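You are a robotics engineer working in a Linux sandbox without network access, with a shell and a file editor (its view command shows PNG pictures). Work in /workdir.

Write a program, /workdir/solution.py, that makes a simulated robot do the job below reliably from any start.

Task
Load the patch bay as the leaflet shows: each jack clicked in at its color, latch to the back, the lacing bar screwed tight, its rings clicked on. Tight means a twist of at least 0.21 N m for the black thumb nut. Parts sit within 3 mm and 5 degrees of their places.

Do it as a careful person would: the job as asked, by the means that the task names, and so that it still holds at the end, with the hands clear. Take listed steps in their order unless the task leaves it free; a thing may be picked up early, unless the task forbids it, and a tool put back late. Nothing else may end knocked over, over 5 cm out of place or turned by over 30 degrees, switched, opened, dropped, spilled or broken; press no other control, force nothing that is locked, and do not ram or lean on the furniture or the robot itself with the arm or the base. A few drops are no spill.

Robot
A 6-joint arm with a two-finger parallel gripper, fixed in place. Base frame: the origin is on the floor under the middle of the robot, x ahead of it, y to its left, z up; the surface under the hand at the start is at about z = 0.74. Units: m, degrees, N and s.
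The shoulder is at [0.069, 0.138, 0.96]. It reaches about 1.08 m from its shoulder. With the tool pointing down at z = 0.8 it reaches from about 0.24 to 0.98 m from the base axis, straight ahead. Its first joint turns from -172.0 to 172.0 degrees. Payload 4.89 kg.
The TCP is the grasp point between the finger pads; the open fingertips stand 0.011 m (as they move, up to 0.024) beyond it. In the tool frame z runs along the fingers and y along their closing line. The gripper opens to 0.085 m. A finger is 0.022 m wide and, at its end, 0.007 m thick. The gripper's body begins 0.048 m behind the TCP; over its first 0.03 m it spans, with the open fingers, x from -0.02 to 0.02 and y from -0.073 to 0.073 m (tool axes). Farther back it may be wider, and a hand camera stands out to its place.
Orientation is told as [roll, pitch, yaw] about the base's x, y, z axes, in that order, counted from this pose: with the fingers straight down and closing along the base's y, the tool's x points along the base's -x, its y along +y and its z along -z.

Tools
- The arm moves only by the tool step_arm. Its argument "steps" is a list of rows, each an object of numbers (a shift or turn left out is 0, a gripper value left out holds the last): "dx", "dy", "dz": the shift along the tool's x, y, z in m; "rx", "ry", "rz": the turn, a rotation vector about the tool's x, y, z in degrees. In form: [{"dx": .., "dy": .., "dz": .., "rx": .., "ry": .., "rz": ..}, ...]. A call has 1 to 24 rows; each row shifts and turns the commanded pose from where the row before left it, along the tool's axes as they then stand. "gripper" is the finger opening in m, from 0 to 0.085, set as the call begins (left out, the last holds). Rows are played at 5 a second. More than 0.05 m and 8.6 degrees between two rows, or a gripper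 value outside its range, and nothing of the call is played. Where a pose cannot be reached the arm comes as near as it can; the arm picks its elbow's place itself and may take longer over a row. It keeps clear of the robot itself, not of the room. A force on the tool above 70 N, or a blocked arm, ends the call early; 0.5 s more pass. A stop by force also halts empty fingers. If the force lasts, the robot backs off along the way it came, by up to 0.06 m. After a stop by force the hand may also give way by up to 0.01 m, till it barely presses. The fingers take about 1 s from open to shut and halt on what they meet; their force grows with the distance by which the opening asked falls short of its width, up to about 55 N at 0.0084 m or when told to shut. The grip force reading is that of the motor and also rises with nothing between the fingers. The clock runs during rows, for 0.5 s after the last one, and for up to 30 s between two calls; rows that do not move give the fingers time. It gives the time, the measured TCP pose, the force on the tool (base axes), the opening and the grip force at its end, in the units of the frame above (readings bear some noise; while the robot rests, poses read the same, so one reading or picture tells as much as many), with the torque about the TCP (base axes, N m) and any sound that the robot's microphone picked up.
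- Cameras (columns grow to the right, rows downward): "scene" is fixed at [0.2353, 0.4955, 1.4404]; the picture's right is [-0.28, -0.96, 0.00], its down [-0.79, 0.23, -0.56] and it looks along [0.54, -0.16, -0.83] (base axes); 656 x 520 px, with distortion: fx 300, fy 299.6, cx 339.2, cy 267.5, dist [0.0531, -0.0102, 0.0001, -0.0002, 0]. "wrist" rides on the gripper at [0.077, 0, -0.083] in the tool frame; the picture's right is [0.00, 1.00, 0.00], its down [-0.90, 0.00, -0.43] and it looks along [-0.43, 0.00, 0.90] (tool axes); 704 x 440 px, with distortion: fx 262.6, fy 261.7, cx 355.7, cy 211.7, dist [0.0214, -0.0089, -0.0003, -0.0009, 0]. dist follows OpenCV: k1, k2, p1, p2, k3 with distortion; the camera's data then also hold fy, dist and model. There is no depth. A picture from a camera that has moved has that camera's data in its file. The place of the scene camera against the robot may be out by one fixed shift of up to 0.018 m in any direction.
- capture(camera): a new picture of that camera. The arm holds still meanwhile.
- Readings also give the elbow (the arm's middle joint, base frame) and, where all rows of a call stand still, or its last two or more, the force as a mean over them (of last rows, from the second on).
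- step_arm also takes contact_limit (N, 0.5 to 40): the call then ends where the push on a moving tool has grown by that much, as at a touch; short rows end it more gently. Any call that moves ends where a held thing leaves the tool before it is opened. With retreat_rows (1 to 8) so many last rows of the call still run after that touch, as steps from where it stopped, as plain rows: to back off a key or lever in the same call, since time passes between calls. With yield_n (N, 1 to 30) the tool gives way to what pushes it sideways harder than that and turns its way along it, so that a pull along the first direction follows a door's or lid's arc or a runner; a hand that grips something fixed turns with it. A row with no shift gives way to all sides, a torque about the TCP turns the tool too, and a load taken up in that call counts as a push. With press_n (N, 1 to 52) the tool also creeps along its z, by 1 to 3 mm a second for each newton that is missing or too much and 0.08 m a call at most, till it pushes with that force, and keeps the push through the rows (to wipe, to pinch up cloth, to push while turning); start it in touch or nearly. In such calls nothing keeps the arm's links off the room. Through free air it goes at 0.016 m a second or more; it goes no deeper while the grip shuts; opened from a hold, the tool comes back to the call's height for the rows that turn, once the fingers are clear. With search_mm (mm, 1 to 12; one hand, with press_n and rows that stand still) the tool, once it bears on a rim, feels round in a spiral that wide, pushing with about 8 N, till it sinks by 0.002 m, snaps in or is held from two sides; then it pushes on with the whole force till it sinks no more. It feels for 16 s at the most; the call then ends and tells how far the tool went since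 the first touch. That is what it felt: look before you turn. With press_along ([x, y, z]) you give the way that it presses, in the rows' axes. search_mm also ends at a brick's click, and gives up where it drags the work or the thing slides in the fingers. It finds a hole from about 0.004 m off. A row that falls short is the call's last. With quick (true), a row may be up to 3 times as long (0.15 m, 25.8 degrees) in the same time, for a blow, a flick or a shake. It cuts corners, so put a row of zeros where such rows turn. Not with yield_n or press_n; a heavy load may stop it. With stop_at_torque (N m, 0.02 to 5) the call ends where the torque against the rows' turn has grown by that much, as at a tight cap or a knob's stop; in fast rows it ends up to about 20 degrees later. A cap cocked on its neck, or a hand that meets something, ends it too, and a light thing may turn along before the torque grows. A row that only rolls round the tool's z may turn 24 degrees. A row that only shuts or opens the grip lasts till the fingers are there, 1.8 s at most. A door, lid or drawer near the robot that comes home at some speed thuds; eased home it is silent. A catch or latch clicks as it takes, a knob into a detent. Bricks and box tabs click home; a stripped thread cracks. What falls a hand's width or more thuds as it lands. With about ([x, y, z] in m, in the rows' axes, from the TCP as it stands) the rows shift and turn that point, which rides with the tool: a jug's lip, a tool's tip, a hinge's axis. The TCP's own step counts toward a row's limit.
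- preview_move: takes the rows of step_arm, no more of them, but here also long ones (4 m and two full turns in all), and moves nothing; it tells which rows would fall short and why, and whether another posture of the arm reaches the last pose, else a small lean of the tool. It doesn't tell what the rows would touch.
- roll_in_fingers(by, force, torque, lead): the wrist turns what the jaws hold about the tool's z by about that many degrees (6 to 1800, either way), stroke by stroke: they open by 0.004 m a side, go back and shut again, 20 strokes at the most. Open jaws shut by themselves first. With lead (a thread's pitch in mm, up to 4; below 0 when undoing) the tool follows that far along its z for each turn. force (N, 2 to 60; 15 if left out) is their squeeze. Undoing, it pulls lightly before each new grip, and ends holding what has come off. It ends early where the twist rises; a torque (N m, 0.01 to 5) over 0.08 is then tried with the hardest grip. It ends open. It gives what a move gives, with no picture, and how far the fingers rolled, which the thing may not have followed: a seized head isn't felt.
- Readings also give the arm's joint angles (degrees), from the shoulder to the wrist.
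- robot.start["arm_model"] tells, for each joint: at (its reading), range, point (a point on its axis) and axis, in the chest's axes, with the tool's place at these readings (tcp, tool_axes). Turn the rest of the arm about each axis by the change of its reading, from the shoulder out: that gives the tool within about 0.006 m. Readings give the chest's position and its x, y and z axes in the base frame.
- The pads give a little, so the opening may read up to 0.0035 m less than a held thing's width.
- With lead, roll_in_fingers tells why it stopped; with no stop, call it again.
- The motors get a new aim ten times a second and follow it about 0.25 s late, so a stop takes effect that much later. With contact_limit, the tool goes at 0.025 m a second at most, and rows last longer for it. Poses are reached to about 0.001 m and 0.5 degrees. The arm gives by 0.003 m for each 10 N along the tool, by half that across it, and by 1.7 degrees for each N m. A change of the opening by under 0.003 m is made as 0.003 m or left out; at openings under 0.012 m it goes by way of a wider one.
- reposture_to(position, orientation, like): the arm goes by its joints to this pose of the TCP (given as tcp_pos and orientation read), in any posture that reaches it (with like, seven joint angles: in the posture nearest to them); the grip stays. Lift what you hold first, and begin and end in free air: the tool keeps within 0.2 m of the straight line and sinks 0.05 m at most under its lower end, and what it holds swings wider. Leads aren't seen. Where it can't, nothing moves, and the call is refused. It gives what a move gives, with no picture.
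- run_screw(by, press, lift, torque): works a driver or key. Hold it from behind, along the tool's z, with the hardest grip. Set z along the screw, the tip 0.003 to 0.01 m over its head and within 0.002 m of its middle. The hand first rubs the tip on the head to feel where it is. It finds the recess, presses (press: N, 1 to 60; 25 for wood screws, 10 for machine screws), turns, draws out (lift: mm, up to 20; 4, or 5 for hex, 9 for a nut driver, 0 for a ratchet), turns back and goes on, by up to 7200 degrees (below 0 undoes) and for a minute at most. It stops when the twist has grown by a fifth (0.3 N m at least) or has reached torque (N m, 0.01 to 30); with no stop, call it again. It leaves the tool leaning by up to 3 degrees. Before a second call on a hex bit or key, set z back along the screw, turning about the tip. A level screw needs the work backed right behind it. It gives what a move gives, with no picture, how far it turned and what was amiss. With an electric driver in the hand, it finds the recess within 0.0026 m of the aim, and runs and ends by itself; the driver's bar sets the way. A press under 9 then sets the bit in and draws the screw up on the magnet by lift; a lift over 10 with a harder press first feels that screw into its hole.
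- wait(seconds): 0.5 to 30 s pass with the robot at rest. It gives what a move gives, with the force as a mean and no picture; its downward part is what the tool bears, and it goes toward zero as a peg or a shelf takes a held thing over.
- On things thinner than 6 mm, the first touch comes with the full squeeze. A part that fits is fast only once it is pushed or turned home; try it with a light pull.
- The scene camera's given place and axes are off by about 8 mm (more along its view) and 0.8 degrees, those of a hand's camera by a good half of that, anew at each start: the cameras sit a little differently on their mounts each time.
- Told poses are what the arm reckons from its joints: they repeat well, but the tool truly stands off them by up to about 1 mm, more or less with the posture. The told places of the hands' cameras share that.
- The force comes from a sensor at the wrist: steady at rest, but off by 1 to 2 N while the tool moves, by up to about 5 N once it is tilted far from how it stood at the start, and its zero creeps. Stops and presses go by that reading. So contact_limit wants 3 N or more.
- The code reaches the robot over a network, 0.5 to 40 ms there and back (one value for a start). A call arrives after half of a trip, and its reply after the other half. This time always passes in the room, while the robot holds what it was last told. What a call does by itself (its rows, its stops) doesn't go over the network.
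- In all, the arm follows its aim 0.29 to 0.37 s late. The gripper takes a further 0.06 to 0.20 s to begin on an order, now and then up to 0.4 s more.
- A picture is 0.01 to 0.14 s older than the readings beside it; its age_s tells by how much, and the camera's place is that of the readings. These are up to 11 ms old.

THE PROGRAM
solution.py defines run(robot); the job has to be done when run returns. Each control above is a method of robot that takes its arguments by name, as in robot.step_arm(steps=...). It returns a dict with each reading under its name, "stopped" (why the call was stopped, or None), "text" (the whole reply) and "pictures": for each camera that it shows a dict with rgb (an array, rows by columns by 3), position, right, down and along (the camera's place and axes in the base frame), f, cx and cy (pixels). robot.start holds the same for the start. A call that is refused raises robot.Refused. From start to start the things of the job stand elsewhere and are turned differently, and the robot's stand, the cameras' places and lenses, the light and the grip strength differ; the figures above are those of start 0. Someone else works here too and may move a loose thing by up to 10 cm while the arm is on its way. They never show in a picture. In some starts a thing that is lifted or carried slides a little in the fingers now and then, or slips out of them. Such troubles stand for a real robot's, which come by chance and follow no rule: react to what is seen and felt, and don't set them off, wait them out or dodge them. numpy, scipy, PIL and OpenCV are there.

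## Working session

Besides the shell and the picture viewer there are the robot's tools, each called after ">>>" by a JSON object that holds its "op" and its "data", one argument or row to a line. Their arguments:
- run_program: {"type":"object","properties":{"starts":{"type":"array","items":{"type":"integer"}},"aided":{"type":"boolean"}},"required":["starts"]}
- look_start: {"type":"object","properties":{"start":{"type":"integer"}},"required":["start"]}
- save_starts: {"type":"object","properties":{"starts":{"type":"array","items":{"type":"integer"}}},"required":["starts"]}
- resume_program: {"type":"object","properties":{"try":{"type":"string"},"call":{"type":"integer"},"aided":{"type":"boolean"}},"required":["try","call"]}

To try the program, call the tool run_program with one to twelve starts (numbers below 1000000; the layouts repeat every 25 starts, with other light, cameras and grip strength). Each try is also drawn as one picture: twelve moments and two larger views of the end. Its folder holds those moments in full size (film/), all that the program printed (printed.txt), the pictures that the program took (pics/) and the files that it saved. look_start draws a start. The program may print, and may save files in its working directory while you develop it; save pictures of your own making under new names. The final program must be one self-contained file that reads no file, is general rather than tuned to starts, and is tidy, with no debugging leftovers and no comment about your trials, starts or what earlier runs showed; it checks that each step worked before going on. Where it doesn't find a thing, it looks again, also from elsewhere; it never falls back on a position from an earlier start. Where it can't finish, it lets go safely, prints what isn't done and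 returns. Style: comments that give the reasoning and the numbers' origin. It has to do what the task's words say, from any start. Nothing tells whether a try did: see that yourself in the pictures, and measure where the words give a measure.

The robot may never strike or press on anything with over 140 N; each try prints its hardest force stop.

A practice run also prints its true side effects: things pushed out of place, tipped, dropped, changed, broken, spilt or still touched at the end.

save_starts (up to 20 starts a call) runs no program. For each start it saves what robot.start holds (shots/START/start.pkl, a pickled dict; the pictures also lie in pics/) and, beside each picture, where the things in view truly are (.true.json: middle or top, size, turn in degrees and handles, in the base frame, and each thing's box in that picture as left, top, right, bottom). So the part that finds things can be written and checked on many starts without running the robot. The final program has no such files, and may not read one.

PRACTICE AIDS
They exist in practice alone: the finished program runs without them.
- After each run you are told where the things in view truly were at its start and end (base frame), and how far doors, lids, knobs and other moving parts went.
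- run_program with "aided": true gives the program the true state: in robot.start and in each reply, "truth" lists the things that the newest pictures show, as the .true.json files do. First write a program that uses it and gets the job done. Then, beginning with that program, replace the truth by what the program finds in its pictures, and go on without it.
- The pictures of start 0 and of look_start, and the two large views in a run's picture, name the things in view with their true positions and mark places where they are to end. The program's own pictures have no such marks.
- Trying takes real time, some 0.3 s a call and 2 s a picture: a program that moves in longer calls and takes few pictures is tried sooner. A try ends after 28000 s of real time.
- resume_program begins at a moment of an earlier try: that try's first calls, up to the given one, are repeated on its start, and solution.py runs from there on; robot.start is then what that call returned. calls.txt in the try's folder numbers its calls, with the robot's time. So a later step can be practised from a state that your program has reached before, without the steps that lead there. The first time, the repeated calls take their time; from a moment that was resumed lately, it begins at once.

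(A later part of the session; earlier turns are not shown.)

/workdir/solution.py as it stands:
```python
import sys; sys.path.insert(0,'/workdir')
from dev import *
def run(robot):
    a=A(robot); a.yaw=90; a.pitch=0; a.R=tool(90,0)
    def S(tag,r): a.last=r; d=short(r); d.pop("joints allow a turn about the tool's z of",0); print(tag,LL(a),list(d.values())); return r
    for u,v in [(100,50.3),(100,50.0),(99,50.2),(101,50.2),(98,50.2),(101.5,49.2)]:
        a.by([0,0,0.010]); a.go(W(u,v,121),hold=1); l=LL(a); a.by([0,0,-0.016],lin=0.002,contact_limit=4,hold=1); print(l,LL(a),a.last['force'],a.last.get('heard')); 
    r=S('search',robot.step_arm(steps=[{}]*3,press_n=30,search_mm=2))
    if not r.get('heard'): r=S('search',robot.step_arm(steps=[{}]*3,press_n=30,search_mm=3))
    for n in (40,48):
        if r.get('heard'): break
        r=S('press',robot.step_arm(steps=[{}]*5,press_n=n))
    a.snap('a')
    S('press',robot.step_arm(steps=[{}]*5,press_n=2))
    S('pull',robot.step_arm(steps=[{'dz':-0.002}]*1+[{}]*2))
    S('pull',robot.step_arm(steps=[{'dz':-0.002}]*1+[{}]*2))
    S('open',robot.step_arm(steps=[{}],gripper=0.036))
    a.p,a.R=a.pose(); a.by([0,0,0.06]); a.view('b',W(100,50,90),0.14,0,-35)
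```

```bash
cd /workdir; for r in 013 014 015 016; do echo == $r; sed -n '3,$p' runs/${r}_start0/solution.py | cut -c1-230; cut -c1-210 runs/${r}_start0/printed.txt | head -32; done
```

```text
== 013
def run(robot):
    a=A(robot); a.yaw=PA+180; a.pitch=0; a.R=tool(a.yaw,0)
    a.by([0,0,-0.02],lin=0.003,contact_limit=8,hold=1,tag='down'); print(LL(a)); tr(a,'lacing',a.p)
    a.grip(0.04); a.by([0,0,0.07]); a.snap('n0')
    for k,(c,u) in enumerate([((0.4872,0.0531),167.75),((0.655,0.72),-168.25)]):
        yw=[0,45][k]
        a.view(f'n{k}a',[*c,0.7575],0.25,yw,[0,-10][k]); p=pickle.load(open(f'n{k}a.pkl','rb'))['pictures']['wrist']
        x=disc(p,c,0.7575,0.003,-1); print('nut',x)
        a.go([x[0],x[1],0.85],yw,0); a.go([x[0],x[1],0.74+0.0235+0.004],hold=1,tag='at'); a.snap(f'n{k}b')
        a.grip(0.0,tag='grip'); a.by([0,0,0.13]); a.snap(f'n{k}c')
        a.go(W(u,50.1,96+27.5+20),90,0,hold=1); a.go(W(u,50.1,96+27.5+4),hold=2,tag='over'); a.snap(f'n{k}d')
        a.by([0,0,-0.016],lin=0.002,contact_limit=3,hold=1,tag='touch'); print(LL(a)); tr(a,'nut',a.p)
        if k==0:
            for i in range(4):
                a.last=robot.roll_in_fingers(by=1800,force=30,torque=0.3,lead=1.0); print(a.last['text'][:900]); print(LL(a)); tr(a,'nut',a.p)
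                if 'twist' in a.last['text']: break
            a.p,a.R=a.pose(); a.yaw=a.last['orientation'][2]
            a.grip(0.045); a.by([0,0,0.07]); a.snap(f'n{k}e')
down 69.7 [0.6623, 0.401, 0.8392] e [0.4 0.1 0. ] [-0.2, -0.1, 90.1] F [0.7, -0.1, 0.2] T [0.11, 0.04, -0.01] w 0.0148 55.1 stopped in row 8: the force on the tool changed by as much as was aske 
[-0.6 50.7 99.2]
   truth {'name': 'lacing bar', 'centre': [0.663, 0.4, 0.822], 'size': [0.356, 0.015, 0.016], 'yaw': -90.0, 'tilt': 0, 'foot_top_z': [0.814, 0.831]}
nut [0.4629  0.02835 0.7575 ]
at 77.8 [0.4629, 0.0288, 0.7663] e [-0.   0.3 -0.9] [0.1, -0.1, 0.1] F [0.9, 0.0, 0.3] T [0.0, 0.1, -0.02] w 0.0402 0.0  
grip 79.3 [0.4629, 0.0288, 0.7664] e [-0.   0.3 -0.8] [0.1, -0.2, 0.1] F [0.6, 0.0, 0.1] T [0.0, 0.07, -0.02] w 0.0 44.2  
over 85.2 [0.6619, 0.2323, 0.8678] e [-0.  -0.2  0.2] [-0.1, 0.0, 90.2] F [0.4, -0.2, 0.3] T [0.03, 0.04, 0.0] w 0.0 44.1  
touch 87.0 [0.6622, 0.2326, 0.86] e [0.3 0.1 0. ] [-0.1, 0.0, 90.2] F [1.0, -0.2, 1.2] T [0.02, 0.09, 0.0] w 0.0 44.5 stopped in row 7: the force on the tool changed by as much as was aske 
[167.8  50.4 120. ]
   truth {'name': 'black thumb nut', 'centre': [0.655, 0.72, 0.749], 'size': [0.028, 0.028, 0.018], 'yaw': -120.0, 'tilt': 0, 'foot_top_z': [0.74, 0.757]}
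time: 89.2
tcp_pos: [0.6621, 0.2326, 0.86]
orientation: [-0.1, 0.0, 90.2]
force: [0.8, -0.2, 0.5]
mean force: [0.9, -0.04, 0.44]
torque: [0.03, 0.08, 0.02]
width: 0.0
grasp_force: 44.1
joint angles: [9.1, 29.8, 0.0, 95.5, 125.5, 90.0, -81.0]
elbow: [0.2678, 0.04, 1.329]
chest position: [0.0, -0.0002, 0.96]
chest axes: [[1.0, 0.0, 0.0], [0.0, 1.0, 0.0], [0.0, 0.0, 1.0]]
fingers rolled: 0.0
strokes: 0
stopped: the jaws are shut, and hold nothing
[167.8  50.3 120. ]
   truth {'name': 'black thumb nut', 'centre': [0.655, 0.72, 0.749], 'size': [0.028, 0.028, 0.018], 'yaw': -120.0, 'tilt': 0, 'foot_top_z': [0.74, 0.757]}
time: 91.4
tcp_pos: [0.6621, 0.2326, 0.86]
orientation: [-0.1, 0.0, 90.2]
force: [0.9, 0.0, 0.4]
mean force: [0.88, -0.04, 0.39]
== 014
def run(robot):
    a=A(robot); a.yaw=PA+180; a.pitch=0; a.R=tool(a.yaw,0)
    for k,(x,u) in enumerate([((0.4872,0.0531),167.75)]):
        yw=0
        a.go([x[0],x[1],0.9],yw,0); a.go([x[0],x[1],0.74+0.0235+0.004],hold=1,tag='at'); a.snap(f'n{k}b')
        a.grip(0.0,tag='grip'); a.by([0,0,0.13]); a.snap(f'n{k}c')
        a.go(W(u,50.1,96+27.5+20),90,0,hold=1); a.go(W(u,50.1,96+27.5+4),hold=2,tag='over'); a.snap(f'n{k}d')
        a.by([0,0,-0.016],lin=0.002,contact_limit=3,hold=1,tag='touch'); print(LL(a)); a.snap(f'n{k}e'); tr(a,'nut',a.p)
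        for i in range(4):
            a.last=robot.roll_in_fingers(by=1800,force=30,torque=0.3,lead=1.0); print({k:v for k,v in a.last.items() if k not in('text','truth','joint angles','elbow','chest position','chest axes','pictures')}); print(LL(a)); a.sn
            if 'twist' in a.last['text']: break
        a.p,a.R=a.pose(); a.yaw=a.last['orientation'][2]
        a.grip(0.045); a.by([0,0,0.07]); a.snap(f'n{k}g'); a.by([0,0,0.01]); tr(a,'nut',a.p)
at 76.7 [0.4868, 0.052, 0.7676] e [-0.3 -0.8  0.1] [-0.3, 0.5, 0.1] F [0.6, -0.3, 0.7] T [0.05, 0.06, 0.02] w 0.0402 0.0  
grip 78.2 [0.4867, 0.052, 0.7677] e [-0.4 -0.8  0.2] [-0.3, 0.4, 0.1] F [0.5, -0.7, 0.8] T [0.1, 0.05, 0.02] w 0.0277 55.1  
over 84.0 [0.6617, 0.2324, 0.8676] e [-0.2 -0.2  0.1] [0.0, 0.0, 89.8] F [0.8, -0.4, -0.3] T [0.09, 0.12, 0.0] w 0.0277 54.5  
touch 85.4 [0.6619, 0.232, 0.8628] e [ 0.  -0.6  0. ] [0.0, 0.0, 89.8] F [0.6, -1.3, -0.7] T [-0.03, 0.07, 0.0] w 0.0277 54.8 stopped in row 4: the force on the tool changed by as much as was aske 
[168.4  50.1 122.8]
   truth {'name': 'black thumb nut', 'centre': [0.655, 0.72, 0.749], 'size': [0.028, 0.028, 0.018], 'yaw': -120.0, 'tilt': 0, 'foot_top_z': [0.74, 0.757]}
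{'stopped': 'the grip shut on nothing', 'time': 108.7, 'tcp_pos': [0.6621, 0.2323, 0.8605], 'orientation': [0.0, -0.2, 39.7], 'force': [0.2, 0.3, -0.4], 'mean force': [0.53, 0.13, -0.33], 'torque': [-0.03, 0.0,
[168.1  50.3 120.5]
{'stopped': 'the jaws are shut, and hold nothing', 'time': 110.9, 'tcp_pos': [0.6621, 0.2323, 0.8605], 'orientation': [0.0, -0.2, 39.7], 'force': [0.5, 0.2, -0.2], 'mean force': [0.54, 0.13, -0.3], 'torque': [-
[168.1  50.3 120.5]
{'stopped': 'the jaws are shut, and hold nothing', 'time': 113.1, 'tcp_pos': [0.6621, 0.2323, 0.8605], 'orientation': [0.0, -0.2, 39.7], 'force': [0.6, 0.2, -0.3], 'mean force': [0.54, 0.16, -0.3], 'torque': [-
[168.1  50.3 120.5]
{'stopped': 'the jaws are shut, and hold nothing', 'time': 115.3, 'tcp_pos': [0.6621, 0.2323, 0.8605], 'orientation': [0.0, -0.2, 39.7], 'force': [0.5, 0.3, -0.2], 'mean force': [0.58, 0.15, -0.31], 'torque': [
[168.1  50.3 120.5]
   truth {'name': 'black thumb nut', 'centre': [0.655, 0.72, 0.749], 'size': [0.028, 0.028, 0.018], 'yaw': -120.0, 'tilt': 0, 'foot_top_z': [0.74, 0.757]}
== 015
def run(robot):
    a=A(robot); a.yaw=90; a.pitch=0; a.R=tool(a.yaw,0)
    def S(tag,r): a.last=r; print(tag,LL(a),short(r))
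    a.by([0,0,0.005]); a.go(a.p,180,0,hold=1)
    for u,v in [(167.75,50.1),(167,50.1),(166.3,50.1),(168.5,50.1),(169.2,50.1),(167.75,49.3),(167.75,48.6),(167.75,50.9),(167.75,51.6),(167.75,50.1)]:
        a.go(W(u,v,127),hold=1); a.go(W(u,v,125),hold=1); l=LL(a); a.by([0,0,-0.008],lin=0.001,contact_limit=4,hold=1); print(l,LL(a),a.last['force']); 
        if (u,v)!=(167.75,50.1) or 'x' not in dir(): a.by([0,0,0.006]); x=1
    S('search',robot.step_arm(steps=[{}]*3,press_n=8,search_mm=2))
    for i in range(4):
        S('turn',robot.step_arm(steps=[{'rz':15}]*5,press_n=6))
    S('pull',robot.step_arm(steps=[{'dz':-0.001}]*3+[{}]*2))
    S('pull',robot.step_arm(steps=[{'dz':-0.001}]*2+[{}]*2))
    S('pull',robot.step_arm(steps=[{'dz':-0.001}]*2+[{}]*2))
[167.4  50.5 125.1] [168.1  50.9 119.3] [2.0, -0.1, 0.6]
[166.9  50.3 125.2] [167.6  50.7 122.9] [1.7, -1.2, -0.9]
[166.4  50.1 125.3] [166.9  50.7 123.6] [2.5, -1.5, 0.2]
[168.7  50.3 125.1] [167.8  50.8 119.7] [0.8, -0.2, -0.2]
[169.   50.5 125.3] [168.8  50.7 123.3] [0.5, 0.7, 0.4]
[167.5  49.3 124.8] [167.6  50.  123.5] [1.4, -1.1, 0.6]
[168.1  48.9 125. ] [168.   49.6 123.9] [2.1, -0.6, 0.3]
[168.1  51.1 125.1] [168.3  50.9 119.9] [0.6, -0.8, -0.2]
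[167.4  52.  125.1] [167.9  51.6 123.1] [0.2, -0.7, -0.4]
[167.6  50.6 125.2] [168.1  50.5 120.3] [1.2, -1.0, -0.3]
search [168.   50.9 119.9] {'stopped': None, 'time': 153.9, 'orientation': [0.4, -0.5, 176.3], 'force': [0.7, -6.5, 7.7], 'torque': [-0.01, -0.06, -0.29], 'width': 0.0269, "joints allow a turn about the tool's 
turn [167.9  50.2 119.5] {'stopped': None, 'time': 155.6, 'orientation': [0.5, 0.0, 102.3], 'force': [-1.8, -8.7, 4.6], 'torque': [0.04, 0.06, 0.03], 'width': 0.0261, "joints allow a turn about the tool's z of"
turn [167.9  50.3 119.3] {'stopped': None, 'time': 157.2, 'orientation': [-0.1, 0.6, 27.1], 'force': [-1.3, -5.5, 6.1], 'torque': [-0.05, 0.1, 0.02], 'width': 0.0261, "joints allow a turn about the tool's z of"
turn [168.2  50.4 119. ] {'stopped': None, 'time': 158.9, 'orientation': [-0.4, 0.6, -47.7], 'force': [-2.7, -9.4, 6.7], 'torque': [0.21, 0.03, 0.02], 'width': 0.0261, "joints allow a turn about the tool's z of
turn [168.   50.2 118.7] {'stopped': None, 'time': 160.6, 'orientation': [-0.4, -0.4, -123.1], 'force': [-2.9, -8.8, 6.4], 'torque': [0.03, 0.02, 0.02], 'width': 0.0261, "joints allow a turn about the tool's z 
pull [167.8  50.1 118.7] {'stopped': None, 'time': 162.3, 'orientation': [0.0, -0.6, -123.2], 'force': [-2.3, -7.3, -0.6], 'torque': [-0.26, -0.28, -0.03], 'width': 0.0261, "joints allow a turn about the tool's
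pull [167.8  50.1 118.7] {'stopped': None, 'time': 163.8, 'orientation': [0.1, -0.7, -123.2], 'force': [-0.9, -7.1, -5.0], 'torque': [-0.27, -0.24, -0.03], 'width': 0.0261, "joints allow a turn about the tool's
pull [167.7  50.1 118.8] {'stopped': None, 'time': 165.2, 'orientation': [0.0, -0.8, -123.2], 'force': [0.6, -7.4, -9.0], 'torque': [-0.21, -0.23, -0.01], 'width': 0.0261, "joints allow a turn about the tool's 
== 016
def run(robot):
    a=A(robot)
    def S(tag,r): a.last=r; d=short(r); d.pop("joints allow a turn about the tool's z of",0); print(tag,LL(a),list(d.values())); return r
    S('open',robot.step_arm(steps=[{}],gripper=0.036))
    a.p,a.R=a.pose(); a.yaw=a.last['orientation'][2]; a.pitch=0
    z=118.7
    for k in range(12):
        a.go(W(168,50.2,z),177,0,ang=22,quick=True)
        S('shut',robot.step_arm(steps=[{}],gripper=0.0))
        r=S('turn',robot.step_arm(steps=[{'rz':20,'dz':0.001*20/360}]*15,stop_at_torque=0.1))
        if r['stopped']: break
        z=LL(a)[2]
        a.grip(0.036); a.yaw-=300; a.R=tool(a.yaw,0); a.p=a.p-[0,0,0.001*300/360]
    for k in range(14):
        r=S('tight',robot.step_arm(steps=[{'rz':2}]*2+[{}]*2))
        if abs(r['torque'][2])>0.4: break
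    S('open',robot.step_arm(steps=[{}],gripper=0.036))
    S('roll',robot.roll_in_fingers(by=90,force=30,torque=0.3,lead=1.0)); print(a.last['text'])
    a.p,a.R=a.pose(); a.yaw=a.last['orientation'][2]; a.by([0,0,0.06]); a.snap('a')
open [168.   50.1 118.5] [None, 164.0, [0.1, -0.6, -123.2], [0.6, 0.0, 0.6], [-0.01, 0.05, 0.0], 0.0359]
off 167.5 [0.6626, 0.2351, 0.8599] e [0.6 2.7 1.2] [-0.4, -0.4, 177.3] F [0.5, -0.7, 0.0] T [0.08, 0.04, -0.02] w 0.0359 0.1  
shut [168.   50.8 120.6] [None, 169.0, [0.0, -0.4, 177.3], [-0.3, -7.6, 1.0], [-0.15, 0.08, -0.01], 0.0277]
turn [167.8  50.4 119.5] [None, 173.8, [-0.2, 0.0, -122.6], [-3.1, -6.2, 1.8], [-0.08, -0.06, 0.03], 0.0277]
shut [168.3  50.2 118.8] [None, 180.5, [-0.5, -0.4, 177.2], [1.0, 0.4, 0.4], [0.0, 0.11, -0.01], 0.0277]
turn [168.2  50.1 117.8] [None, 185.4, [-0.1, 0.5, -123.0], [0.5, -0.6, 2.0], [0.02, -0.11, 0.02], 0.0277]
shut [168.2  50.5 116.9] [None, 191.4, [-0.4, -0.4, 177.3], [0.7, -1.5, 0.0], [0.01, 0.01, -0.02], 0.0261]
turn [168.   50.2 116.1] [None, 195.1, [-0.1, 0.2, -123.0], [-0.2, -0.3, 2.5], [-0.08, -0.21, 0.05], 0.0261]
shut [168.2  50.4 115.6] [None, 201.9, [-0.4, -0.5, 177.3], [0.8, -1.5, 0.3], [0.15, 0.11, 0.01], 0.0277]
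turn [168.   50.1 114.7] [None, 205.5, [0.0, 0.3, -122.8], [-0.4, 0.0, 3.1], [-0.11, -0.27, 0.01], 0.0277]
shut [168.2  50.5 114. ] [None, 212.0, [-0.4, -0.5, 177.2], [1.3, -1.5, 0.2], [0.09, 0.13, 0.0], 0.0277]
turn [168.2  50.1 113. ] [None, 217.3, [0.0, 0.6, -122.8], [-0.8, -0.1, 0.4], [-0.13, -0.3, 0.01], 0.0277]
shut [168.1  50.5 112.5] [None, 223.5, [-0.4, -0.2, 177.2], [0.6, -0.7, 0.0], [0.01, 0.02, 0.0], 0.0261]
turn [168.2  50.  111.8] [None, 228.4, [-0.2, 0.4, -122.8], [0.1, -0.3, 2.4], [-0.05, -0.13, 0.03], 0.0261]
shut [168.3  50.1 110.9] [None, 234.4, [-0.5, -0.6, 177.2], [0.0, -0.8, 0.5], [0.01, 0.06, -0.01], 0.0277]
turn [168.2  50.1 110.7] ['stopped in row 4: the torque grew by the amount asked; the commanded pose is now the measured one', 235.8, [-0.1, -0.6, 131.5], [0.4, -0.3, 0.7], [-0.03, 0.13, -0.17], 0.0277, 'the to
tight [168.2  50.1 110.7] [None, 237.2, [-0.1, -0.6, 129.3], [-0.1, -1.3, 1.4], [0.21, 0.31, 0.1], 0.0277]
tight [168.2  50.1 110.6] [None, 238.7, [0.0, -0.6, 125.2], [-0.9, -1.7, 1.3], [0.3, 0.11, 0.11], 0.0277]
tight [168.2  50.1 110.6] [None, 240.2, [0.0, -0.6, 121.2], [2.1, -0.1, -0.2], [0.22, 0.09, 0.17], 0.0277]
tight [168.2  50.1 110.6] [None, 241.7, [0.0, -0.5, 117.3], [-0.1, -1.3, 1.3], [0.05, 0.04, 0.23], 0.0277]
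tight [168.2  50.1 110.5] [None, 243.2, [0.0, -0.6, 113.5], [-0.1, -0.5, 1.2], [-0.21, 0.02, 0.25], 0.0277]
tight [168.2  50.1 110.5] [None, 244.7, [0.0, -0.6, 109.5], [-0.2, -1.0, 1.3], [0.03, -0.06, 0.28], 0.0277]
tight [168.2  50.1 110.5] [None, 246.1, [0.0, -0.5, 105.6], [-0.1, -0.4, -0.1], [0.16, -0.2, 0.25], 0.0277]
tight [168.2  50.1 110.5] [None, 247.6, [0.0, -0.5, 101.8], [2.4, -0.1, 0.2], [-0.08, 0.24, 0.41], 0.0277]
open [168.2  50.1 110.5] [None, 248.7, [0.0, -0.5, 100.7], [0.7, -0.8, -0.5], [0.11, 0.06, 0.01], 0.0359]
roll [168.2  50.3 110.1] ['the twist at the wrist rose to the torque asked for', 261.9, [0.1, -0.5, 100.3], [1.3, -0.6, 0.3], [0.05, 0.15, -0.02], 0.0413, 0.0, 2]
time: 261.9
tcp_pos: [0.6621, 0.2322, 0.8501]
orientation: [0.1, -0.5, 100.3]
force: [1.3, -0.6, 0.3]
mean force: [1.22, -0.44, 0.05]
torque: [0.05, 0.15, -0.02]
```

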